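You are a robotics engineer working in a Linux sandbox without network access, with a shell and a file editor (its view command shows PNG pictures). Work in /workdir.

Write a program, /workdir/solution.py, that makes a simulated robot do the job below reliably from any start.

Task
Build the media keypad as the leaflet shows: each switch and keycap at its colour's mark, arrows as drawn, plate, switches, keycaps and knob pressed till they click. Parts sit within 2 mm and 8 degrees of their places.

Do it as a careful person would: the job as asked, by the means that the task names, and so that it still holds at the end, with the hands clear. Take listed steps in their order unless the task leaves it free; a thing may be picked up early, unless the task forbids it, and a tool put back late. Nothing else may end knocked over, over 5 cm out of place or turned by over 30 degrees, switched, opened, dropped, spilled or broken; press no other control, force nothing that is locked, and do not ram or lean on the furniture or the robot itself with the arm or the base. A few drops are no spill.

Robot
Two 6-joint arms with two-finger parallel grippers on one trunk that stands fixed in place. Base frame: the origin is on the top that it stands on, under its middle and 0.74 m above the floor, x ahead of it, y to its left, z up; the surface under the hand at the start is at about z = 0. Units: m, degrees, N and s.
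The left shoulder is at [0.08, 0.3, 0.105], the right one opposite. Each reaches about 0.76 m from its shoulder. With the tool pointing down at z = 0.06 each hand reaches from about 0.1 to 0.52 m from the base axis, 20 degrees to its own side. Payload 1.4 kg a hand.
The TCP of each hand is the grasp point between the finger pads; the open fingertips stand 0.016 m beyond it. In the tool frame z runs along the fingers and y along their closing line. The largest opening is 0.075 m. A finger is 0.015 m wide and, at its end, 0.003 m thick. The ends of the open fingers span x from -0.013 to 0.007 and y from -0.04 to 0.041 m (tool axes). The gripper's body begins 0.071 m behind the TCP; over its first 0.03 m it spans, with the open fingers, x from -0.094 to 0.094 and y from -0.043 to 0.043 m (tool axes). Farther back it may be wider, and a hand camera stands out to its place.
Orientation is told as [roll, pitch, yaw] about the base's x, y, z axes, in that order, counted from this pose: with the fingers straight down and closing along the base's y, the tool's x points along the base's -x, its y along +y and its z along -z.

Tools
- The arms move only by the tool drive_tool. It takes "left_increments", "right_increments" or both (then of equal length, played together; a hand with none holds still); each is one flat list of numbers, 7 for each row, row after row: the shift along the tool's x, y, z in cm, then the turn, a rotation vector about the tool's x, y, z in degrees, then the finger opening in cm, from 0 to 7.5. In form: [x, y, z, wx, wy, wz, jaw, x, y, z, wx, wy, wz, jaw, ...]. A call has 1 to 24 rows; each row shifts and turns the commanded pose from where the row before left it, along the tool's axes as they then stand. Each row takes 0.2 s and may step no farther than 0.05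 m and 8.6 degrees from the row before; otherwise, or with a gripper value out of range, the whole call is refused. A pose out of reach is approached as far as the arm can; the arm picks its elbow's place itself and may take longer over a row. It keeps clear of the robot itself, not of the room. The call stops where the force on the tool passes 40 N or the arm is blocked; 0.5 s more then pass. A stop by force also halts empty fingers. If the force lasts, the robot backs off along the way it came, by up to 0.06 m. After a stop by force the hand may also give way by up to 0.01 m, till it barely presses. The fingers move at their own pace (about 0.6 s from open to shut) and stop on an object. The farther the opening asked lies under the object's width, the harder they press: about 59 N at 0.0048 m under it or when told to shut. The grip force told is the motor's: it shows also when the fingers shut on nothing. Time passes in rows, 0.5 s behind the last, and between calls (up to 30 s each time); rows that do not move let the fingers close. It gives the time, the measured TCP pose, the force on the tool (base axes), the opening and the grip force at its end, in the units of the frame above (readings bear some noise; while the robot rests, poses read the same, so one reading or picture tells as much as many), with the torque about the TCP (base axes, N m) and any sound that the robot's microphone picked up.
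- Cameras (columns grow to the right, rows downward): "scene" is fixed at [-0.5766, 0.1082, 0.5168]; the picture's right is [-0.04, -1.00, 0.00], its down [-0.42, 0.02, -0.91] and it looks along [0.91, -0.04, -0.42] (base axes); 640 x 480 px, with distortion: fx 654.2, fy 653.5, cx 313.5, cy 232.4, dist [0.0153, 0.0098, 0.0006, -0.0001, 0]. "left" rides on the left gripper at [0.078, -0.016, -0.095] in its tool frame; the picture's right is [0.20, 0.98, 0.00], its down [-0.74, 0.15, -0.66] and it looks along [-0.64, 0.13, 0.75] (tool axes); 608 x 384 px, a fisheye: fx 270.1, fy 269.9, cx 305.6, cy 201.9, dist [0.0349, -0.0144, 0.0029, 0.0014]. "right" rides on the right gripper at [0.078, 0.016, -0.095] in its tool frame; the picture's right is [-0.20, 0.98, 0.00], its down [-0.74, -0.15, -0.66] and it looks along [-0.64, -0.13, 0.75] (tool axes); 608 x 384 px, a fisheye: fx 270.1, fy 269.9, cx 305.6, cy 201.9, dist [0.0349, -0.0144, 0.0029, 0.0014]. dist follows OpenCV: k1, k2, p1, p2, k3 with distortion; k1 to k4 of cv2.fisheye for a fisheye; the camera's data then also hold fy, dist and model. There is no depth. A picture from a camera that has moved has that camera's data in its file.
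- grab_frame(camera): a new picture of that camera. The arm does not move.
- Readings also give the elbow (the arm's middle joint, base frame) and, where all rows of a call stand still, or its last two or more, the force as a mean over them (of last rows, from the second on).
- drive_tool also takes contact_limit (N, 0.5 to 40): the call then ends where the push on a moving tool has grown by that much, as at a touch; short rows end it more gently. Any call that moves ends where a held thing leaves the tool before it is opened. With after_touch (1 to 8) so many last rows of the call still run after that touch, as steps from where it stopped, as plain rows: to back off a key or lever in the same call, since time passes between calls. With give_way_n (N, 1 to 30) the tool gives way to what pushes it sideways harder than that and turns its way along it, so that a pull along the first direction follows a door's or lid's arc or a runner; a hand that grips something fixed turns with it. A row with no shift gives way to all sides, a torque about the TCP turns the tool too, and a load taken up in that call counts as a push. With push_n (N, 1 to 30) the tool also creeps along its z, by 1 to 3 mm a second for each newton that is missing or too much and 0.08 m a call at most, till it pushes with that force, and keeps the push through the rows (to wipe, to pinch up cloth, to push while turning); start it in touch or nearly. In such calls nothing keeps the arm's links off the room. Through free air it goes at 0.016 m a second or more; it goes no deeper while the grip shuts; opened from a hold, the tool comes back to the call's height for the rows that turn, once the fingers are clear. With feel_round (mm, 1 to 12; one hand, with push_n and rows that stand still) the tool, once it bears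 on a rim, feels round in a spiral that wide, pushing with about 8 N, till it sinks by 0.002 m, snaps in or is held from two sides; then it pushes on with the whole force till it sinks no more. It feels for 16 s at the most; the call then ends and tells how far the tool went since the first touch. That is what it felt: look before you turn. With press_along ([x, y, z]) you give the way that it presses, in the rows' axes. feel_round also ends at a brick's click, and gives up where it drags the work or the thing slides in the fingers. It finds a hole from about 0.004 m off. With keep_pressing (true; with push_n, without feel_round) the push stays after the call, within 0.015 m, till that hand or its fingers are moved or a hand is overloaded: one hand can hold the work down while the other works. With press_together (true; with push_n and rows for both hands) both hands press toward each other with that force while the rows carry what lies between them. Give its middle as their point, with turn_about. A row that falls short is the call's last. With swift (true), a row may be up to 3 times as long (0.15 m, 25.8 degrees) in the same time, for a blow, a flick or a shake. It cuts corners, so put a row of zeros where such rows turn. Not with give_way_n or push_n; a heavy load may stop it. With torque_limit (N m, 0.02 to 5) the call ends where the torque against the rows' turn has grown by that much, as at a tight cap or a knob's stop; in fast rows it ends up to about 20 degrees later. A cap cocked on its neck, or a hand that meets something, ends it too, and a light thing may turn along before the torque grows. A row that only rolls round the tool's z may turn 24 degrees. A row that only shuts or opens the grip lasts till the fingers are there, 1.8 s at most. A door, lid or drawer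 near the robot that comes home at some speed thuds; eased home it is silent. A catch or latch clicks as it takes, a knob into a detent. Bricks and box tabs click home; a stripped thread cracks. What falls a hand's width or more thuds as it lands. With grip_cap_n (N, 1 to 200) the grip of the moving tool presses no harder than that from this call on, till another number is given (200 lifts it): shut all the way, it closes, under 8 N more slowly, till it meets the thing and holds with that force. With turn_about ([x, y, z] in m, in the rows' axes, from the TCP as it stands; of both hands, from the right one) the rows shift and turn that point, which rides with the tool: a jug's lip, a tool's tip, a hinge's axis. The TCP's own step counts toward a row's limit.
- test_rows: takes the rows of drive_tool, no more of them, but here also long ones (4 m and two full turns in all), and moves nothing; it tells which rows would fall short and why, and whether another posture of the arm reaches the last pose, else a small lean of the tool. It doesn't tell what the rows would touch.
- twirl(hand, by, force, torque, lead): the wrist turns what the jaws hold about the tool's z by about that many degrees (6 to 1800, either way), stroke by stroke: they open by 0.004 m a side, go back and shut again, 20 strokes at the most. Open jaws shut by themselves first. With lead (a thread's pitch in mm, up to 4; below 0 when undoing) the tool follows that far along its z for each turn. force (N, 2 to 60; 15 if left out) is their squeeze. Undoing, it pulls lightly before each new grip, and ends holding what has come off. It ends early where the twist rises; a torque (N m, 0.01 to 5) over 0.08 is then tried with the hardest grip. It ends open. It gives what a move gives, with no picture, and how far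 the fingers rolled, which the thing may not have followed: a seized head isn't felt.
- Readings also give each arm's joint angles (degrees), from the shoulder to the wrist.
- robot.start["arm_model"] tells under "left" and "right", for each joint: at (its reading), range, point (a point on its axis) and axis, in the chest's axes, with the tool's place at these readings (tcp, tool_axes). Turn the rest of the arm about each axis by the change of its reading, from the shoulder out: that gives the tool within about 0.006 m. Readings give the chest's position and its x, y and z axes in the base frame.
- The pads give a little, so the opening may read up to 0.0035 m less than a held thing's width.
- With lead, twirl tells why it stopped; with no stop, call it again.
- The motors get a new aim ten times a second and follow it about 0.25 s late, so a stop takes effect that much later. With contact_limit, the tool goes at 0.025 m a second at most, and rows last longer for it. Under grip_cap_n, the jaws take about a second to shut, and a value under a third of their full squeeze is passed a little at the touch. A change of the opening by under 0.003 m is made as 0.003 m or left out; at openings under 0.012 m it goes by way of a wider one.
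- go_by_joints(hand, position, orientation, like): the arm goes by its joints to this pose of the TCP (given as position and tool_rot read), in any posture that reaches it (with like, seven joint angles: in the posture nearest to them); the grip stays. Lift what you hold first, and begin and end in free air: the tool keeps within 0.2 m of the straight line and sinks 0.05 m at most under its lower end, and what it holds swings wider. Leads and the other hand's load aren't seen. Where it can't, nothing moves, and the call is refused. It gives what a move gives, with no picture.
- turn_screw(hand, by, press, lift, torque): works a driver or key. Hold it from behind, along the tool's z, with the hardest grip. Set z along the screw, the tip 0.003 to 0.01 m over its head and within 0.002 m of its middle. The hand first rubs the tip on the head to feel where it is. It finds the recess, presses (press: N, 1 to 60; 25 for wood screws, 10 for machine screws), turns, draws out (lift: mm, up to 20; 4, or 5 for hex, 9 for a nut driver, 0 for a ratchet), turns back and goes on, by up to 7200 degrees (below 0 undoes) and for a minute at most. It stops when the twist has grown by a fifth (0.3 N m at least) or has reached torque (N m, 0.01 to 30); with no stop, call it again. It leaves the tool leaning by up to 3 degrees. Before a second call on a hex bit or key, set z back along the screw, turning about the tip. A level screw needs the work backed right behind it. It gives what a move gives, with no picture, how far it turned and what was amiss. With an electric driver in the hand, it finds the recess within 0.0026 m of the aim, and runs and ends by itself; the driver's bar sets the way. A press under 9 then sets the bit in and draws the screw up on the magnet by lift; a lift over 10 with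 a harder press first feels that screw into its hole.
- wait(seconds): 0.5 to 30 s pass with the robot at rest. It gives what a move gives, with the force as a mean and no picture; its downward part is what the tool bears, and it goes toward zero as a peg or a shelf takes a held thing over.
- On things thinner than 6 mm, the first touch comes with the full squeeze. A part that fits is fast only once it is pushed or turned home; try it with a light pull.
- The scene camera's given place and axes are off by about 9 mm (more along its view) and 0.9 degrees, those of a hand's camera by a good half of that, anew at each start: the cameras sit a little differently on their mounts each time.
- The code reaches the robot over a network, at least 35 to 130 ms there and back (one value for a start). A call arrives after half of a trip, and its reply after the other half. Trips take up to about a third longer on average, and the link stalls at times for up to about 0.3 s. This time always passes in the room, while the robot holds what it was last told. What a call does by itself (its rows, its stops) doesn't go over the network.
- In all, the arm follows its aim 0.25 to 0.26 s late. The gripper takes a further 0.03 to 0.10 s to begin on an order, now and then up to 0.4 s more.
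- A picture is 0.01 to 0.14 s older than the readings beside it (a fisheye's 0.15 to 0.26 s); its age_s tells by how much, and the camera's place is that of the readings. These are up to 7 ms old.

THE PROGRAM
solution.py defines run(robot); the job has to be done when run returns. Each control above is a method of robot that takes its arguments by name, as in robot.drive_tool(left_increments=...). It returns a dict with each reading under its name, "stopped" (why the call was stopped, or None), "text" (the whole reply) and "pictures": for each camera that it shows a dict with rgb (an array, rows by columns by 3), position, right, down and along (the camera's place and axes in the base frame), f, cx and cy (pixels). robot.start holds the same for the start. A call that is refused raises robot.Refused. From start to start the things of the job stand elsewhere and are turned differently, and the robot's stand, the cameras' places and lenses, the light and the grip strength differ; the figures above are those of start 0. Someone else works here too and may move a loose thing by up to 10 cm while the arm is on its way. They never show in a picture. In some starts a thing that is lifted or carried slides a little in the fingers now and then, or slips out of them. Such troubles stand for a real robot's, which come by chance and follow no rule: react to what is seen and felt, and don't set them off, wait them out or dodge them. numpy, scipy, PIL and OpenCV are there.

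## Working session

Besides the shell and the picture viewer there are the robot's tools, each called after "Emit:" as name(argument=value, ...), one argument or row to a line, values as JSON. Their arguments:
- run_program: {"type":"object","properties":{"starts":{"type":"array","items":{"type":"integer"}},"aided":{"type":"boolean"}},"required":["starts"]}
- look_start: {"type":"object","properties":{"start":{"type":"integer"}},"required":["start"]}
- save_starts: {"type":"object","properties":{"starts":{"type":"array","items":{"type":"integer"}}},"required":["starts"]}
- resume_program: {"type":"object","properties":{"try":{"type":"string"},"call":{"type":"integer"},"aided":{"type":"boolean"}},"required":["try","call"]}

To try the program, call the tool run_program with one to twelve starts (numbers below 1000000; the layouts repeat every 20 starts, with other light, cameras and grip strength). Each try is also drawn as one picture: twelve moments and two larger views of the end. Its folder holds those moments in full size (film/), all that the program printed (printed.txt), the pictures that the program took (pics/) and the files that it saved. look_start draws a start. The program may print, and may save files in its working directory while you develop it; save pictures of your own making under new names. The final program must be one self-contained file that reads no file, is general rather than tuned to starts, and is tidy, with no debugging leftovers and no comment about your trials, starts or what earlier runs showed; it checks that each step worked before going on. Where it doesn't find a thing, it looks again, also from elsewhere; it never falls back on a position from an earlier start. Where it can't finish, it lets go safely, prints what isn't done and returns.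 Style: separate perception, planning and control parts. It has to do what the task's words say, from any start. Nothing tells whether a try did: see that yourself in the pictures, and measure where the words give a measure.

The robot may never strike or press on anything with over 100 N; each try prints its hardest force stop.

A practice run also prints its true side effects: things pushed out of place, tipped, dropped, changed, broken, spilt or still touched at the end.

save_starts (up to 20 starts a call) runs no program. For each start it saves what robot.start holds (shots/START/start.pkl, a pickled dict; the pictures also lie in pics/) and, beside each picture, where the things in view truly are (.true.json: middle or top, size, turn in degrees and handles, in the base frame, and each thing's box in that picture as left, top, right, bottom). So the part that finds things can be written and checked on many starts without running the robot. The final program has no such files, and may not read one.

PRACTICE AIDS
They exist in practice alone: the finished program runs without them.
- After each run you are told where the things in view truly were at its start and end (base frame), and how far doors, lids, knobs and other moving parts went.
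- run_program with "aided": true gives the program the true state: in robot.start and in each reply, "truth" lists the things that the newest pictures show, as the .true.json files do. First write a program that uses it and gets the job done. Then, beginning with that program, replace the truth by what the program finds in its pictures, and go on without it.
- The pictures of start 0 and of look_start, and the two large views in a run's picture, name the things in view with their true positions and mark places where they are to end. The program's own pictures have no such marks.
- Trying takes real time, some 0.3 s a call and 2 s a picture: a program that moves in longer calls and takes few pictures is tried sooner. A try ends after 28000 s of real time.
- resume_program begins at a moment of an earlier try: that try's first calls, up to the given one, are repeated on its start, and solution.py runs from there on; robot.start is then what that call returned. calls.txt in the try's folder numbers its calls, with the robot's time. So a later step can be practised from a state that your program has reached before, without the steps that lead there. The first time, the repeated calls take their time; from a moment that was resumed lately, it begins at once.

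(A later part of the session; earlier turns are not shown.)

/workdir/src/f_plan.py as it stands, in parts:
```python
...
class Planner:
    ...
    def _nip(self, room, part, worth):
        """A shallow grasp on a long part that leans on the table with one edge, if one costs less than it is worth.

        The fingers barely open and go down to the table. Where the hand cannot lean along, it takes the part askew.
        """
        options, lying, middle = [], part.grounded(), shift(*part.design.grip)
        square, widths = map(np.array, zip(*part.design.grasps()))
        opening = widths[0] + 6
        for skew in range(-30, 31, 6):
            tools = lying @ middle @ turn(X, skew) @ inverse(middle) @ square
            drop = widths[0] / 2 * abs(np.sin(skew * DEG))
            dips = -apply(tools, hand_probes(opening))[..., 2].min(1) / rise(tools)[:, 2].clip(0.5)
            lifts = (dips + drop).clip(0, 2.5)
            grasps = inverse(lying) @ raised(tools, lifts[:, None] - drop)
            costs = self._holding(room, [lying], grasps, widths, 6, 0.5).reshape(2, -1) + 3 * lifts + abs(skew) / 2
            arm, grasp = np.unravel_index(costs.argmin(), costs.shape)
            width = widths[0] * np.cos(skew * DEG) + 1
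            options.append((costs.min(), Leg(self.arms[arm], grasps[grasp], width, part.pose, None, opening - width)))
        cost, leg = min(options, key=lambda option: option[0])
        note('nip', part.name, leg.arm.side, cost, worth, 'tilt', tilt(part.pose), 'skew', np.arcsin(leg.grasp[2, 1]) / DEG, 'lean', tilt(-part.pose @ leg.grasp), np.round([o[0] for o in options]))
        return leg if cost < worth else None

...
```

```bash
cd /workdir; cat src/i_job.py; sed -n 72,110p runs/042_start193/notes.txt | cut -c1-220
```

```text
# ======================================================================================
# The job
# ======================================================================================

SURVEY = (np.array([(70, 0, 95, 84, 90, -40), (40, 0, 95, 84, 90, 100), Chain.PARKED]),
          np.array([(20, 20, 75, 76, 90, 0), (0, 0, 95, 84, 90, -75)], float))
BESIDE = [list(itertools.product((-60, 0, 60), (side * 50, side * 75))) for side in (-1, 1)]
SEARCH = np.vstack([np.zeros((2, 2)), ring(1, 0, sides=4)[:, :2], ring(1.8, 0, sides=6)[:, :2]])


class Hitch(Exception):
    """A step did not work, so the job looks again and tries another way."""


class Impasse(Exception):
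    """A part cannot be mounted."""


class Job:
    def __init__(self, robot):
        belief = Belief()
        self.arms = [Arm(robot, belief, side) for side in ("left", "right")]
        self.parts = [Part(belief, design) for design in designs()]
        self.keypad = self.parts[0]
        self.sight = Sight(belief, self.arms, self.parts, robot.start["pictures"]["scene"])
        self.planner = Planner(self.arms, self.sight)
        self.active = self.arms[0]
        self.excused = 0    # the missing clicks that pressing again has not brought back
        self.flaws = []

    # ---- moving

    def check(self, arm, arrived):
        """Makes sure that a move was made and that what was held still is."""
        held = self.sight.held_by(arm)
        if not arrived:
            arm.set_jaws(arm.jaws)
        if held and arm.opening < 2:
            self.sight.lose(held)
            arm.line(raised(arm.pose, HOVER))
            self.look(arm, [held])
            raise Hitch(f"the {held.name} slipped out of the fingers")
        if not arrived:
            raise Hitch(f"the {arm.side} arm was stopped on its way")

    def line(self, arm, goal):
        self.check(arm, arm.line(goal))

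    def go(self, arm, joints, jaws=None):
        """Takes an arm to a posture. Where the robot bars the way, its pole is given a wider berth."""
        crowding = self.planner.crowding(arm)
        if crowding > 4:
            arm.line(raised(arm.pose, min(crowding + 12, HOVER)))
        if arm.adrift:
            arm.align_aim(arm.joints)
        if jaws is not None and abs(jaws - arm.jaws) > 2:
            arm.set_jaws(jaws)
        for berth in (0, 30, 55):
            arrived = arm.run(self.planner.route(arm, joints, berth))
            if arrived or arm.reply["stopped"]:
                break
            arm.align_aim(arm.joints)
        self.check(arm, arrived)

    @staticmethod
    def draw_in(arm):
        """Takes a hand straight back from where it starts, which may be close by the leaflet or behind it."""
        for share in (0.05, 0.1):
            arm.align_aim(arm.joints + share * (Chain.PARKED - arm.joints))
        arm.run(np.linspace(arm.joints, Chain.PARKED, 10)[1:])

    def park(self, arm):
        if np.abs(arm.joints - Chain.PARKED).max() > 5:
            self.go(arm, Chain.PARKED)

    def travel(self, arm, joints, jaws=None):
        """Takes one arm to a posture, with the other out of its way, and readies it for fine moves."""
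        if np.isnan(joints).any():
            raise Hitch("the place is out of reach")
        self.park(self.arms[1 - self.arms.index(arm)])
        self.active = arm
        self.go(arm, joints, jaws)
        arm.align_aim(arm.joints)

    # ---- looking

    def look(self, arm, wanted=()):
        view = arm.picture()
        self.sight.survey(arm, view, wanted)
        return view

    def look_round(self, wander=False):
        """Surveys the table with each empty hand: at first from close to the robot, to learn where the leaflet stands."""
        for postures in SURVEY:
            for arm, joints in itertools.product([arm for arm in self.arms if not self.sight.held_by(arm)], postures):
                with contextlib.suppress(Hitch):
                    self.travel(arm, self.planner.outlook(arm, joints, wander), 75)
                    self.sight.overlook(arm, arm.picture())
            self.sight.leaflet.locate()

    def find(self, part):
        """Follows up sightings till a part is recognised; where they run out, the hands look round again."""
        visited, rounds = [], 0
        while part.frame is None:
            point = self.planner.lead(part, visited)
            if point is None or len(visited) > 8:
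                if rounds == 4:
                    raise Impasse(f"the {part.name} is not to be found")
                visited, rounds = [], rounds + 1
                part.lenience = 0.15 * rounds
                self.look_round(wander=True)
                continue
            visited.append(point)
            arm, tool = self.planner.viewpoint(point, part.large, self.active) or (None, None)
            if arm:
                self.planner.shun(arm, tool)
                with contextlib.suppress(Hitch):
                    self.travel(arm, arm.joints_for(tool))
                    self.look(arm)

    def expect(self, arm, part):
        """Looks at a part that the hand has come to, and makes sure that it is still where it was."""
        before = part.pose
        view = self.look(arm, [part])
        if part.frame is not None and not part.large:
            self.sight.confirm(arm, view, part)
        if part.frame is None or max(gap(before, part.pose)) > 15:
            raise Hitch(f"the {part.name} does not lie as it did")

    # ---- taking and setting down

    def pick(self, leg, part):
        """Takes a part, unless it is seen from close by to lean so differently that the grasp has to be planned anew."""
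        arm, lean = leg.arm, tilt(part.pose)

        def over(height):
            return raised(part.pose @ leg.grasp, height)

        def approach(height):
            self.line(arm, over(height))
            before = part.pose
            if self.sight.follow(arm, arm.picture(), part) is False and height > 2:
                part.forget()
            if part.frame is None or gap(before, part.pose)[1] > 15:
                raise Hitch(f"the {part.name} does not lie as it did")

        self.travel(arm, arm.joints_for(over(HOVER)), leg.width + leg.spare)
        self.expect(arm, part)
        if part.large and abs(tilt(part.pose) - lean) > 5:
            return
        approach(20 if part.large else apply(part.pose, part.points)[:, 2].max() - apply(over(0), TIP)[2] + 6)
        approach(1.5)
        self.check(arm, arm.trim(over(0), TIP, np.array([np.inf, 0.12, np.inf, 0.2, 0.3, 0.6])))
        if gap(over(0), arm.pose)[0] > 3:
            raise Hitch(f"the hand does not get down to the {part.name}")
        arm.set_jaws(0)
        note('GRIP', part.name, arm.opening, twist_between(over(0), arm.pose)[:3])
        if not -4.5 < arm.opening - leg.width < 1.5:
            arm.set_jaws(leg.width + leg.spare)
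            arm.line(raised(arm.pose, HOVER))
            part.forget()
            raise Hitch(f"the fingers did not close on the {part.name} as they should")
        part.grip(arm, leg.grasp)
        self.line(arm, raised(arm.pose, HOVER))
        self.look(arm)
        note_held(leg, part)

    def let_go(self, arm, part, width):
        arm.relax()
        arm.set_jaws(width + 8)
        part.pass_to(None, spread((0.7, 0.7, 1.5), 1.5))
        arm.line(raised(arm.pose, HOVER))

    def set_down(self, leg, part):
        """Sets the held part on the table, to take it anew from another side or with the other hand."""
        arm = leg.arm

        def over(height):
            return shift(z=height) @ leg.place @ inverse(part.frame)

        self.travel(arm, arm.joints_for(over(HOVER)))
        self.look(arm)
        if not self.planner.room().is_clear(leg.place[None], part, 4)[0]:
            raise Hitch("something lies where the part was to be set down")
        if not leg.has_slid(part):
            self.line(arm, over(5))
            self.check(arm, arm.sink(over(-4), part.frame[:3, 3]))
            self.let_go(arm, part, leg.width)
            part.frame = part.settled(part.frame)
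            part.loosen((2, 2, 1), (2, 2, 5))
            self.look(arm, [part])

    # ---- mounting

    def sight_in(self, arm, part):
        """Measures the held part and the keypad from close by."""
        view = arm.picture()
        self.sight.follow(arm, view, part)
        if self.sight.follow(arm, view, self.keypad) is False and not part.large:
            raise Hitch("the keypad does not lie as it did")

    def insert(self, leg, part):
        """Lowers the held part into its seat, searching round the aim where it is caught on the rim."""
        arm, design, keypad = leg.arm, part.design, self.keypad

        def over(height, offset=(0, 0)):
            if leg.has_slid(part):
                raise Hitch(f"the {part.name} has turned in the fingers")
            return keypad.pose @ leg.seat @ shift(*offset, height) @ inverse(part.frame)

        def sitting():
            return inverse(keypad.pose @ leg.seat) @ part.pose

        def has_sunk(highest):
            depth = max(design.sunk, highest - 1.3 - design.rim / 3)
            return sitting()[2, 3] < depth and np.hypot(*sitting()[:2, 3]) < 3 and tilt(sitting()) < 8

        def approach(height, offset=(0, 0)):
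            for _ in range(3):
                self.line(arm, over(height, offset))
                self.sight_in(arm, part)
                if max(gap(shift(*offset, height), sitting())) < 2.2 + height / 15:
                    break

        for offsets in BESIDE if part.large else [[(0, 0)]]:
            tool = self.planner.best_view(arm, [over(HOVER, offset) for offset in offsets], keypad)
            self.travel(arm, arm.joints_for(tool))
            self.expect(arm, keypad)
        approach(design.rim + 16)
        clicks, highest = arm.clicks, 0
        for count, offset in enumerate(SEARCH * (1.3 if part.large else 0.7)):
            approach(design.rim + 4, offset)
            tolerances = np.array([np.inf, np.inf, np.inf, 0.06, 0.08, 0.15 if part.large else 0.5])
            self.check(arm, arm.trim(over(design.rim, offset), part.frame[:3, 3], tolerances))
            if np.hypot(*sitting()[:2, 3] - offset) > 2.5:
                raise Hitch(f"the {arm.side} hand does not follow its aim")
            self.check(arm, arm.sink(over(-2), part.frame[:3, 3]))
            entered = sitting()[2, 3] < (design.rim + design.sunk) / 2 + 0.3
            note_try(self, leg, part, offset, entered)
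            if entered or design.rim < 3 or count % 4 == 3:
                self.press(arm, part.frame[:3, 3], design.force)
                part.loosen((0.3, 0.05, 0.5), (0.2, 1, 0.2))
            keypad.loosen((0.3, 0.3, 0), (0, 0, 0.15))
            highest = max(highest, sitting()[2, 3])
            if arm.clicks <= clicks and has_sunk(highest):
                self.sight_in(arm, part)
            if arm.clicks > clicks or has_sunk(highest):
                self.let_go(arm, part, leg.width)
                return self.inspect(arm, part, arm.clicks > clicks)
        if design.reversible and part.tumbled:
            part.reverse()
        raise Hitch(f"the {part.name} does not go in")

    def press(self, arm, point, limit):
        """Pushes down with a point of the tool, harder and harder till something clicks."""
        clicks = arm.clicks
        for force in np.arange(6, max(limit, 6) + 1, 3.7):
            pushed = arm.push(point, -force * Z)
            note('  press', force, arm.force, arm.clicks - clicks)
            if not pushed or arm.clicks > clicks or np.linalg.norm(arm.force) > 34:
                break
        arm.relax()
        if arm.clicks <= clicks:
            self.check(arm, True)

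    def point_at(self, spot):
        """Brings the shut fingertips of the handier arm over a spot, and tells which arm that is."""
        poses = [shift(*spot + 30 * Z) @ turn(Z, yaw) @ pose(rotation=POINTING_DOWN) @ turn(Y, pitch) @ shift(*-TIP)
                 for yaw in range(0, 360, 30) for pitch in (-30, -15, 0, 15)]
        arm, tool = self.planner.handiest(poses, self.active)
        self.planner.shun(arm, tool)
        self.travel(arm, arm.joints_for(tool), 0)
        return arm

    def poke(self, arm, part, point, force):
        """Presses on the point of a part that the shut fingertips stand over."""
        axes = pose(rotation=arm.pose[:3, :3])

        def over(height):
            return shift(*apply(part.pose, point) + height * Z) @ axes @ shift(*-TIP)

        self.line(arm, over(5))
        self.sight.follow(arm, arm.picture(), self.keypad)
        self.check(arm, arm.trim(over(2), TIP, np.array([np.inf, np.inf, np.inf, 0.15, 0.15, np.inf])))
        self.check(arm, arm.sink(over(-3), TIP))
        self.press(arm, TIP, force)
        arm.line(raised(arm.pose, HOVER))

    def tamp(self, part):
        """Presses a part home that stands in its seat but has not clicked."""
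        arm = self.point_at(apply(part.pose, part.design.crown))
        self.look(arm, [part])
        if part.frame is None or not self.sight.is_seated(part, 2.5):
            raise Hitch(f"the {part.name} does not stand in its seat")
        clicks = arm.clicks
        part.tampings += 1
        self.poke(arm, part, part.design.crown, part.design.force + 4)
        part.loosen(0.7, 1.5)
        self.inspect(arm, part, arm.clicks > clicks)

    def missing_clicks(self):
        return sum(part.design.force > 0 for part in self.sight.mounted) - sum(arm.clicks for arm in self.arms)

    def secure(self):
        """Where a mounted part has popped loose, presses on the top of each stack in turn till it has clicked back."""
        mounted = self.sight.mounted
        tops = list({part.design.seat[0]: part for part in mounted if part.design.force}.values())
        for top in 2 * (tops[:0:-1] or tops):
            if self.missing_clicks() > self.excused:
                print(f"A part has come loose, so the {top.name} is pressed again.")
                with contextlib.suppress(Hitch):
                    self.find(self.keypad)
                    crown = apply(mounted[top], top.design.crown)
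                    arm = self.point_at(apply(self.keypad.pose, crown))
                    self.expect(arm, self.keypad)
                    self.poke(arm, self.keypad, crown, max(part.design.force for part in mounted))
        self.excused = max(self.missing_clicks(), 0)

    def inspect(self, arm, part, clicked):
        """Looks how a part sits in its seat, and counts it as mounted once it has clicked.

        So is one that sits truly and yields no more to the fingertips, as its click may have gone unheard.
        """
        self.keypad.loosen((0.5, 0.5, 0), (0, 0, 0.3))
        view = arm.picture()
        seen = self.sight.follow(arm, view, part)
        self.sight.follow(arm, view, self.keypad)
        note_seated(part, (seen, clicked), twist_between(np.eye(4), self.sight.sitting(part)[1]))
        if clicked or (seen and part.tampings >= 2 and self.sight.is_seated(part, 1.2)):
            if part.has_arrow and gap(np.eye(4), self.sight.sitting(part)[1])[1] > 45:
                self.flaws.append(f"the arrow of the {part.name} points the wrong way")
            self.sight.mount(part)
        elif seen is False:
            part.forget()

    def advance(self, part):
        """Takes the next step toward mounting a part."""
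        self.find(self.keypad)
        self.find(part)
        if self.sight.is_seated(part, 3 if part.large else 2.2) and part.tampings < 2:
            return self.tamp(part) if part.design.force else self.sight.mount(part)
        leg = self.planner.leg(part, self.keypad) or (part.holder and self.planner.riddance(part))
        if not leg:
            self.planner.forgive()
            if not part.holder:
                part.forget()
            raise Hitch(f"there is no way to bring the {part.name} to its place")
        tool = (leg.place if part.holder else part.pose) @ leg.grasp
        try:
            (self.pick if not part.holder else self.set_down if leg.seat is None else self.insert)(leg, part)
        except Hitch:
            self.planner.shun(leg.arm, tool)
            if leg.arm.adrift and not part.holder and part.frame is not None:
                part.forget()
            raise

    def mount(self, part):
        self.planner.forgive()
        for _ in range(30):
            try:
                self.advance(part)
            except Hitch as hitch:
                print(f"Trying again: {hitch}.")
                note('HITCH', hitch)
            if not part.holder:
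                self.secure()
            if part in self.sight.mounted:
                return
        raise Impasse(f"the {part.name} could not be mounted")

    def build(self):
        for arm in self.arms:
            self.sight.overlook(arm, arm.view)
            self.draw_in(arm)
        self.sight.leaflet.locate()
        self.look_round()
        for part in self.parts[1:]:
            self.mount(part)

    def withdraw(self):
        """Sets down what a hand still holds and takes both hands clear."""
        self.planner.forgive()
        for arm, _ in itertools.product(self.arms, range(6)):
            with contextlib.suppress(Hitch):
                held = self.sight.held_by(arm)
                leg = held and self.planner.riddance(held)
                if leg:
                    self.planner.shun(arm, leg.place @ leg.grasp)
                    self.set_down(leg, held)
                if not self.sight.held_by(arm):
                    self.park(arm)

    def report(self):
        undone = self.flaws + [f"the {part.name} is not mounted" for part in self.parts[1:] if part not in self.sight.mounted]
        if self.missing_clicks() > 0:
            undone.append("not every mounted part was heard to click")
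        print(f"Not finished: {'; '.join(undone)}." if undone else "The keypad is built.")


def run(robot):
    job = JOB[0] = Job(robot)
    try:
        job.build()
    except (Impasse, ValueError) as trouble:
        job.flaws.append(str(trouble))
    finally:
        job.withdraw()
        job.report()


[118 164] HELD switch plate 51.0 [ 0.9 -0.  -0.9  0.8 -0.  -0.1]
[121 169] DROPPED [ 6.42 24.  ]
[124 171]    fit switch plate len 1162 sup 0.94 like 0.00 m 26.2 
[124 171]    fit switch plate len 1166 sup 0.94 like 0.00 m 25.5 r0.13
[124 171] AFTER 24.56 [548. 204.  14.] yaw -112 tilt 25
[124 171] nip switch plate left 17.19 75.0 tilt 24.56 skew 24.0 lean 14.8 [ inf  inf  inf  inf  inf  inf  inf  inf  inf  17. 109.]
[125 173] route left [ 22.54  54.23  42.3   79.67 105.43 -87.76] costs [3.33]
[130 182]    fit switch plate len 1387 sup 0.97 like 0.00 m 92.5 
[130 182]    fit switch plate len 1377 sup 0.97 like 0.00 m 19.6 r0.13
[130 182]    fit keypad case len 186 sup 0.98 like 0.00 m 14.9 
[130 182]    guess black [536. 248.] a513 d173 knob 1.28 s0.65 y162 t83; knob 1.59 s0.55 y16 t16; knob 1.60 s0.40 y105 t90; knob 1.65 s0.44 y-41 t82;
[130 182]    guess black [676. 153.] a154 d226 knob 3.57 s0.58 y-60 t88; knob 3.71 s0.60 y127 t90; knob 4.08 s0.41 y12 t88; knob 4.16 s0.45 y139 t85;
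[133 185]    fit switch plate len 1422 sup 0.95 like 0.00 m 19.8 
[136 187]    fit switch plate len 1386 sup 0.95 like 0.00 m 12.0 
[145 199] GRIP switch plate 4.2 [-0.84  1.39  3.32]
[147 201] HITCH the fingers did not close on the switch plate as they should
[147 201] viewpoint [122.75 -64.2   10.  ] left 0.43
[147 201] route left [80.69 16.62 86.89 71.27 89.98 83.08] costs [2.]
[151 208]    guess yellow [ 94. -75.] a232 d221 keycap 0.68 s1.00 y-133 t0; keycap 0.87 s0.88 y47 t5; switch 1.35 s0.42 y28 t5; switch 1.47 s0.71 y-133 t23;
[151 208] FOUND yellow keycap [ 97.7 -76.2  -0.2] yaw -133 tilt 1 | true [100. -77.   6.] yaw -132 tilt 0
[151 208]    guess green [122. -62.] a115 d232 switch 0.70 s0.85 y11 t98; switch 0.97 s0.83 y26 t95; switch 1.16 s0.69 y10 t140; switch 1.25 s0.55 y13 t77;
[151 208] FOUND green key switch [130.7 -63.1  10. ] yaw 6 tilt 98 | true [125. -63.   8.] yaw -7 tilt 99
[151 208]    guess blue [93.  2.] a300 d229 keycap 0.18 s1.00 y-89 t1; keycap 0.23 s0.99 y-89 t1; keycap 0.35 s0.91 y91 t5; keycap 0.60 s0.80 y1 t3;
[151 208] FOUND blue keycap [95.1  3.4  2. ] yaw -89 tilt 1 | true [97.  3.  6.] yaw -88 tilt 0
[151 208]    guess black [ 43. -36.] a633 d207 knob 1.39 s0.44 y131 t88; knob 1.40 s0.44 y142 t92; knob 1.45 s0.43 y53 t88; knob 1.45 s0.46 y-88 t83;
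[151 208] viewpoint [217.88 -84.93  10.  ] left 0.43
[151 208] route left [67.59 27.76 71.7  75.59 90.2  69.96] costs [2.]
[155 215]    fit keypad case len 154 sup 0.93 like 0.00 m 12.0 
[155 215]    fit green key switch len 120 sup 0.90 like 0.00 m 12.0 
[155 215]    fit blue keycap len 113 sup 0.86 like 0.00 m 12.0 
[155 215]    arrow blue keycap d228 f0.92 [0.98 0.35 0.92 0.36]
[155 215]    guess red [211. -81.] a61 d230 switch 3.00 s0.40 y-169 t101; switch 3.20 s0.48 y20 t73; switch 3.52 s0.73 y-164 t137; switch 4.24 s0.76 y55 t85;
[155 215] viewpoint [211.49  -6.15  10.  ] left 0.43
[155 215] route left [63.15 10.44 95.1  69.57 90.12 65.55] costs [2.]
[159 220]    fit keypad case len 206 sup 0.99 like 0.00 m 12.0 
[159 220]    fit green key switch len 122 sup 0.94 like 0.00 m 12.0 
[159 220]    fit blue keycap len 113 sup 0.98 like 0.00 m 12.0 
[159 220]    guess green [155.  97.] a317 d235 keycap 0.11 s1.00 y178 t0; keycap 0.13 s1.00 y179 t0; keycap 0.26 s0.91 y89 t2; keycap 0.30 s0.88 y88 t1;
[159 220] FOUND green keycap [156.2  99.1   0.3] yaw 178 tilt 0 | true [158.  99.   6.] yaw 179 tilt 0
```

```bash
cd /workdir; for r in runs/040_* runs/041_* runs/042_start182 runs/042_start197 runs/042_start198; do echo "== $r"; grep -E "\] nip|GRIP switch plate|HITCH" $r/notes.txt | cut -c1-130 | uniq | head -14; done
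```

```text
== runs/040_start174
[114 159] GRIP switch plate 50.9 [-0.12  0.08 -0.44]
[162 224] GRIP switch plate 51.3 [-0.99 -0.92 -0.04]
== runs/040_start175
[115 156] GRIP switch plate 51.0 [0.02 2.17 0.7 ]
[167 238] HITCH the hand does not get down to the switch plate
[167 238] nip switch plate left 15.05 75.0 lift 1.93 tilt 28.68 15.0
[188 261] GRIP switch plate 50.9 [0.67 0.54 0.53]
== runs/040_start176
[116 166] GRIP switch plate 51.2 [-0.52  0.08  0.05]
[125 175] nip switch plate left inf 75.0 lift 2.5 tilt 26.19 180.0
[125 175] HITCH there is no way to bring the switch plate to its place
[142 206] nip switch plate left inf 75.0 lift 2.5 tilt 26.58 180.0
[142 206] HITCH there is no way to bring the switch plate to its place
[155 230] nip switch plate left inf 75.0 lift 2.5 tilt 26.53 180.0
[155 230] HITCH there is no way to bring the switch plate to its place
[165 250] nip switch plate left inf 75.0 lift 2.5 tilt 26.6 180.0
[165 250] HITCH there is no way to bring the switch plate to its place
[169 256] nip switch plate left inf 75.0 lift 2.5 tilt 26.59 180.0
[169 256] HITCH there is no way to bring the switch plate to its place
[173 261] nip switch plate left inf 75.0 lift 2.5 tilt 26.58 180.0
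[173 261] HITCH there is no way to bring the switch plate to its place
[177 266] nip switch plate left inf 75.0 lift 2.5 tilt 26.6 180.0
== runs/040_start180
[110 150] GRIP switch plate 51.2 [-0.11 -0.15 -0.13]
[119 159] nip switch plate left inf 75.0 lift 2.5 tilt 21.4 180.0
[119 159] HITCH there is no way to bring the switch plate to its place
[139 190] nip switch plate left inf 75.0 lift 2.5 tilt 11.53 180.0
[139 190] HITCH there is no way to bring the switch plate to its place
[159 221] nip switch plate left inf 75.0 lift 2.5 tilt 11.67 180.0
[159 221] HITCH there is no way to bring the switch plate to its place
[167 235] nip switch plate left inf 75.0 lift 2.5 tilt 11.74 180.0
[167 235] HITCH there is no way to bring the switch plate to its place
[193 278] nip switch plate left inf 75.0 lift 2.5 tilt 11.79 180.0
[193 278] HITCH there is no way to bring the switch plate to its place
[198 288] nip switch plate left inf 75.0 lift 2.5 tilt 11.69 180.0
[198 288] HITCH there is no way to bring the switch plate to its place
[202 294] nip switch plate left inf 75.0 lift 2.5 tilt 11.63 180.0
== runs/040_start181
[112 160] GRIP switch plate 50.8 [0.2  0.59 1.16]
[138 200] nip switch plate left 6.9 75.0 lift 1.72 tilt 26.91 0.0
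[158 223] GRIP switch plate 50.8 [-1.29 -0.13  0.98]
== runs/040_start183
[108 145] GRIP switch plate 50.9 [-0.57 -0.37 -0.98]
[136 174] GRIP switch plate 50.9 [ 0.19 -0.39  0.86]
== runs/040_start185
[108 147] GRIP switch plate 50.8 [-0.34 -0.28 -0.58]
[133 184] nip switch plate right 34.84 75.0 lift 2.5 tilt 23.62 30.0
[148 201] GRIP switch plate 50.6 [-0.38  0.06 -0.33]
== runs/040_start187
[55 92] HITCH the circuit board does not lie as it did
[59 98] nip circuit board left 74.37 75.0 lift 2.5 tilt 0.4 15.0
[134 190] GRIP switch plate 51.0 [-1.28 -0.13 -0.61]
[174 242] HITCH the hand does not get down to the switch plate
[174 242] nip switch plate left inf 75.0 lift 2.5 tilt 26.93 180.0
[174 242] HITCH there is no way to bring the switch plate to its place
[201 275] HITCH the hand does not get down to the switch plate
[201 275] nip switch plate left inf 75.0 lift 2.5 tilt 26.88 180.0
[201 275] HITCH there is no way to bring the switch plate to its place
[226 306] HITCH the hand does not get down to the switch plate
[226 306] nip switch plate left inf 75.0 lift 2.5 tilt 26.78 180.0
[226 306] HITCH there is no way to bring the switch plate to its place
[249 334] HITCH the hand does not get down to the switch plate
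[249 334] nip switch plate left inf 75.0 lift 2.5 tilt 26.65 180.0
== runs/041_start176
[109 158] GRIP switch plate 51.2 [-0.59 -0.09 -0.83]
[118 167] nip switch plate left 18.0 75.0 tilt 28.11 skew 18.0 lean 31.52 [ inf  inf  inf  inf  inf  inf  inf 148.  18.  21.  23.]
[138 190] GRIP switch plate 49.6 [0.32 0.1  2.16]
[171 232] GRIP switch plate 51.2 [ 0.34 -0.79  0.98]
== runs/041_start180
[110 152] GRIP switch plate 51.2 [-0.65  0.09  0.17]
[119 160] nip switch plate left 1.34 32.54 tilt 24.57 skew 0.0 lean 24.57 [ 28.  14.  11.   7.   4.   1. 116. 123. 127. 131. 136.]
[138 182] HITCH the hand does not get down to the switch plate
[138 182] nip switch plate left 1.33 37.77 tilt 24.46 skew -0.0 lean 24.46 [ 26.  13.   9.   6.   4.   1. 116. 123. 127. 131. 136.
[158 206] HITCH the hand does not get down to the switch plate
[158 206] nip switch plate left 3.13 26.38 tilt 24.5 skew 0.0 lean 37.54 [ 28.  13.  10.   8.   6.   3. 117. 124. 127. 131. 136.]
[178 232] HITCH the hand does not get down to the switch plate
[178 232] nip switch plate left 3.19 69.74 tilt 24.23 skew -0.0 lean 37.83 [ 59.  12.  10.   8.   6.   3. 119. 125. 127. 131. 136.
[198 257] HITCH the hand does not get down to the switch plate
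[198 257] nip switch plate left 8.47 75.0 tilt 24.4 skew 0.0 lean 24.4 [ 56.  14.  11.  11.  10.   8. 124. 130. 127. 131. 136.]
[218 281] HITCH the hand does not get down to the switch plate
[218 281] nip switch plate left 8.92 75.0 tilt 24.48 skew -0.0 lean 24.48 [ 57.  12.  10.  11.  10.   9. 124. 130. 127. 131. 136.]
[239 307] GRIP switch plate 50.8 [0.36 0.57 2.44]
[265 344] HITCH the left arm was stopped on its way
== runs/041_start182
[123 168] GRIP switch plate 50.9 [-0.3  0.5  0. ]
[238 352] HITCH the hand does not get down to the switch plate
[257 374] HITCH the hand does not get down to the switch plate
[276 394] HITCH the hand does not get down to the switch plate
[295 415] HITCH the hand does not get down to the switch plate
[314 435] HITCH the hand does not get down to the switch plate
[333 456] HITCH the hand does not get down to the switch plate
[352 477] HITCH the hand does not get down to the switch plate
[352 477] nip switch plate left 9.6 18.25 tilt 25.27 skew 18.0 lean 16.4 [ 16.  13.  10.  41.  39.  36.  91. 157. 128. 131.  inf]
[366 492] GRIP switch plate 49.7 [-1.12  0.48  0.05]
[395 527] GRIP switch plate 50.9 [-1.1  -0.07  0.29]
[423 561] GRIP switch plate 50.9 [1.03 0.07 0.31]
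== runs/041_start187
[108 156] GRIP switch plate 51.0 [ 0.26  0.21 -0.61]
[149 207] GRIP switch plate 51.0 [-1.54 -0.74  0.72]
== runs/041_start191
[98 143] nip switch plate left 116.89 75.0 tilt 8.27 skew 0.0 lean 35.28 [156. 152. 149. 125. 120. 117. 120. 123. 126. 129. 133.]
[103 150] HITCH the switch plate does not lie as it did
[121 171] GRIP switch plate 50.8 [-0.08  0.26  0.74]
[149 203] GRIP switch plate 50.8 [ 0.28 -0.    1.04]
[163 220] nip switch plate left 1.74 30.4 tilt 7.0 skew 0.0 lean 7.0 [130. 127. 123. 117.   3.   2. 117. 121. 124. 128. 132.]
[180 241] GRIP switch plate 51.2 [-0.44 -0.01  0.14]
[208 283] GRIP switch plate 51.2 [-0.1   0.51  0.49]
== runs/041_start194
[55 92] nip circuit board left 111.8 75.0 tilt 20.12 skew -0.0 lean 9.9 [128. 123. 120. 118. 115. 112. 116. 120. 123. 126. 129.]
[59 103] HITCH the circuit board does not lie as it did
[123 186] GRIP switch plate 51.0 [-0.28 -0.89 -0.17]
[154 236] nip switch plate left 7.63 75.0 tilt 24.19 skew 0.0 lean 27.66 [129.  19.  17.  15.   8.   8. 118. 123. 127. 151. 157.]
[174 261] GRIP switch plate 50.6 [-0.35  0.56  0.65]
== runs/042_start182
[106 150] GRIP switch plate 50.9 [-0.21  0.77  0.13]
[115 159] nip switch plate left 7.47 32.61 tilt 23.85 skew -0.0 lean 38.91 [ inf  inf  inf  inf 145.   7.   8.  11.  12.  14.  48.
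[131 179] GRIP switch plate 50.9 [0.75 0.21 0.88]
[165 224] GRIP switch plate 50.9 [ 0.6  -0.07  0.21]
== runs/042_start197
[119 161] GRIP switch plate 51.1 [-0.31  0.2  -0.64]
[148 192] GRIP switch plate 51.1 [-0.32  1.55  0.73]
== runs/042_start198
[112 168] GRIP switch plate 51.2 [-0.21 -0.79 -0.03]
[121 177] nip switch plate left 3.38 75.0 tilt 22.8 skew 0.0 lean 26.76 [ inf  inf  inf 144. 118.   3.   4.   7.  11.  14. 128.]
[142 205] GRIP switch plate 50.6 [0.85 0.42 1.77]
[178 256] GRIP switch plate 51.2 [-0.6   0.57  0.8 ]
```

```bash
cd /workdir; sed -i 's/for skew in range(-30, 31, 6):/for skew in range(-18, 19, 6):/' src/f_plan.py; cp -r src src_043; cd dev; python final.py; cd ..; cp solution.py dev/solution_043.py; python -m py_compile solution.py && wc solution.py; diff dev/solution_036.py solution.py; grep -n -E "note|JOB|open\(|pickle|import " solution.py | head -20
```

```text
  2408  14577 122951 solution.py
314a315
>     rolls: tuple = (0,)     # the turns about its length at which it is looked for by its marks
351c352
<     yield Design("switch plate", plate_shape(), "white", (0, 0, 17),
---
>     yield Design("switch plate", plate_shape(), "white", (0, 0, 17), rolls=(0, -24, 24),
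883a885,889
>     def grounded(self):
>         """Its pose for planning. A long part that leans is taken to stand on the table with its lowest point."""
>         leaning = self.large and tilt(self.pose) > 8
>         return shift(z=-apply(self.pose, self.points)[:, 2].min()) @ self.pose if leaning else self.pose
> 
1180c1186
<     eye, guesses = look.eye, []
---
>     eye, middle, guesses = look.eye, pose(np.mean([centre for _, centre in marks], axis=0)), []
1194c1200,1202
<             fit = fitted(look, part, inverse(look.camera) @ frame, (4, 4, 8), (3, 2, 3))
---
>             fits = {roll: fitted(look, part, inverse(look.camera) @ frame @ middle @ turn(X, roll) @ inverse(middle),
>                                  (4, 4, 8), (3, 2, 3)) for roll in part.design.rolls}
>             fit = fits[max(fits, key=lambda roll: fits[roll].support - abs(roll) / 400)]
1523a1532
> SPARE = 14.0        # by how much the fingers open wider than what they are to take
1603a1613
>     spare: float = SPARE
1776c1786
<             costs = self._holding(room, [part.pose], grasps, np.full(len(ways), width), 14, 0.5).reshape(2, -1)
---
>             costs = self._holding(room, [part.pose], grasps, np.full(len(ways), width), SPARE, 0.5).reshape(2, -1)
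1781c1791,1812
<         return leg if cost < min(worth, TOO_COSTLY / 2) else None
---
>         return leg if cost < worth else None
> 
>     def _nip(self, room, part, worth):
>         """A shallow grasp on a long part that leans on the table with one edge, if one costs less than it is worth.
> 
>         The fingers barely open and go down to the table. Where the hand cannot lean along, it takes the part askew.
>         """
>         options, lying, middle = [], part.grounded(), shift(*part.design.grip)
>         square, widths = map(np.array, zip(*part.design.grasps()))
>         opening = widths[0] + 6
>         for skew in range(-18, 19, 6):
>             tools = lying @ middle @ turn(X, skew) @ inverse(middle) @ square
>             drop = widths[0] / 2 * abs(np.sin(skew * DEG))
>             dips = -apply(tools, hand_probes(opening))[..., 2].min(1) / rise(tools)[:, 2].clip(0.5)
>             lifts = (dips + drop).clip(0, 2.5)
>             grasps = inverse(lying) @ raised(tools, lifts[:, None] - drop)
>             costs = self._holding(room, [lying], grasps, widths, 6, 0.5).reshape(2, -1) + 3 * lifts + abs(skew) / 2
>             arm, grasp = np.unravel_index(costs.argmin(), costs.shape)
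>             width = widths[0] * np.cos(skew * DEG) + 1
>             options.append((costs.min(), Leg(self.arms[arm], grasps[grasp], width, part.pose, None, opening - width)))
>         cost, leg = min(options, key=lambda option: option[0])
>         return leg if cost < worth else None
1784c1815,1817
<         """The first carry of the cheapest way to bring a part to its seat, or None."""
---
>         """The first carry of the cheapest way to bring a part to its seat; none for a long part that is held askew."""
>         if part.holder and part.large and abs(part.frame[1, 2]) > np.sin(9 * DEG):
>             return None
1794,1795c1827,1829
<             start = self._holding(room, [part.pose], grasps, widths, 14, 0.5)
<             rescue = not part.large and start.min() > 2 * STOPOVER and self._rescue(room, part, start.min() - STOPOVER)
---
>             start = self._holding(room, [part.grounded()], grasps, widths, SPARE, 0.5)
>             last_resort = self._nip if part.large else self._rescue
>             rescue = start.min() > 2 * STOPOVER and last_resort(room, part, min(start.min() - STOPOVER, TOO_COSTLY / 2))
1809c1843
<                 there = np.vstack([there, self._holding(room, stops, grasps, widths, 14, 0.5)])
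---
>                 there = np.vstack([there, self._holding(room, stops, grasps, widths, SPARE, 0.5)])
2105c2139,2140
<         arm = leg.arm
---
>         """Takes a part, unless it is seen from close by to lean so differently that the grasp has to be planned anew."""
>         arm, lean = leg.arm, tilt(part.pose)
2118c2153
<         self.travel(arm, arm.joints_for(over(HOVER)), leg.width + 14)
---
>         self.travel(arm, arm.joints_for(over(HOVER)), leg.width + leg.spare)
2119a2155,2156
>         if part.large and abs(tilt(part.pose) - lean) > 5:
>             return
2127c2164
<             arm.set_jaws(leg.width + 14)
---
>             arm.set_jaws(leg.width + leg.spare)
6:import contextlib
7:import itertools
8:from dataclasses import dataclass
10:import cv2
11:import numpy as np
12:from scipy.linalg import block_diag
13:from scipy.ndimage import binary_fill_holes
14:from scipy.spatial import ConvexHull
15:from scipy.spatial.transform import Rotation
```

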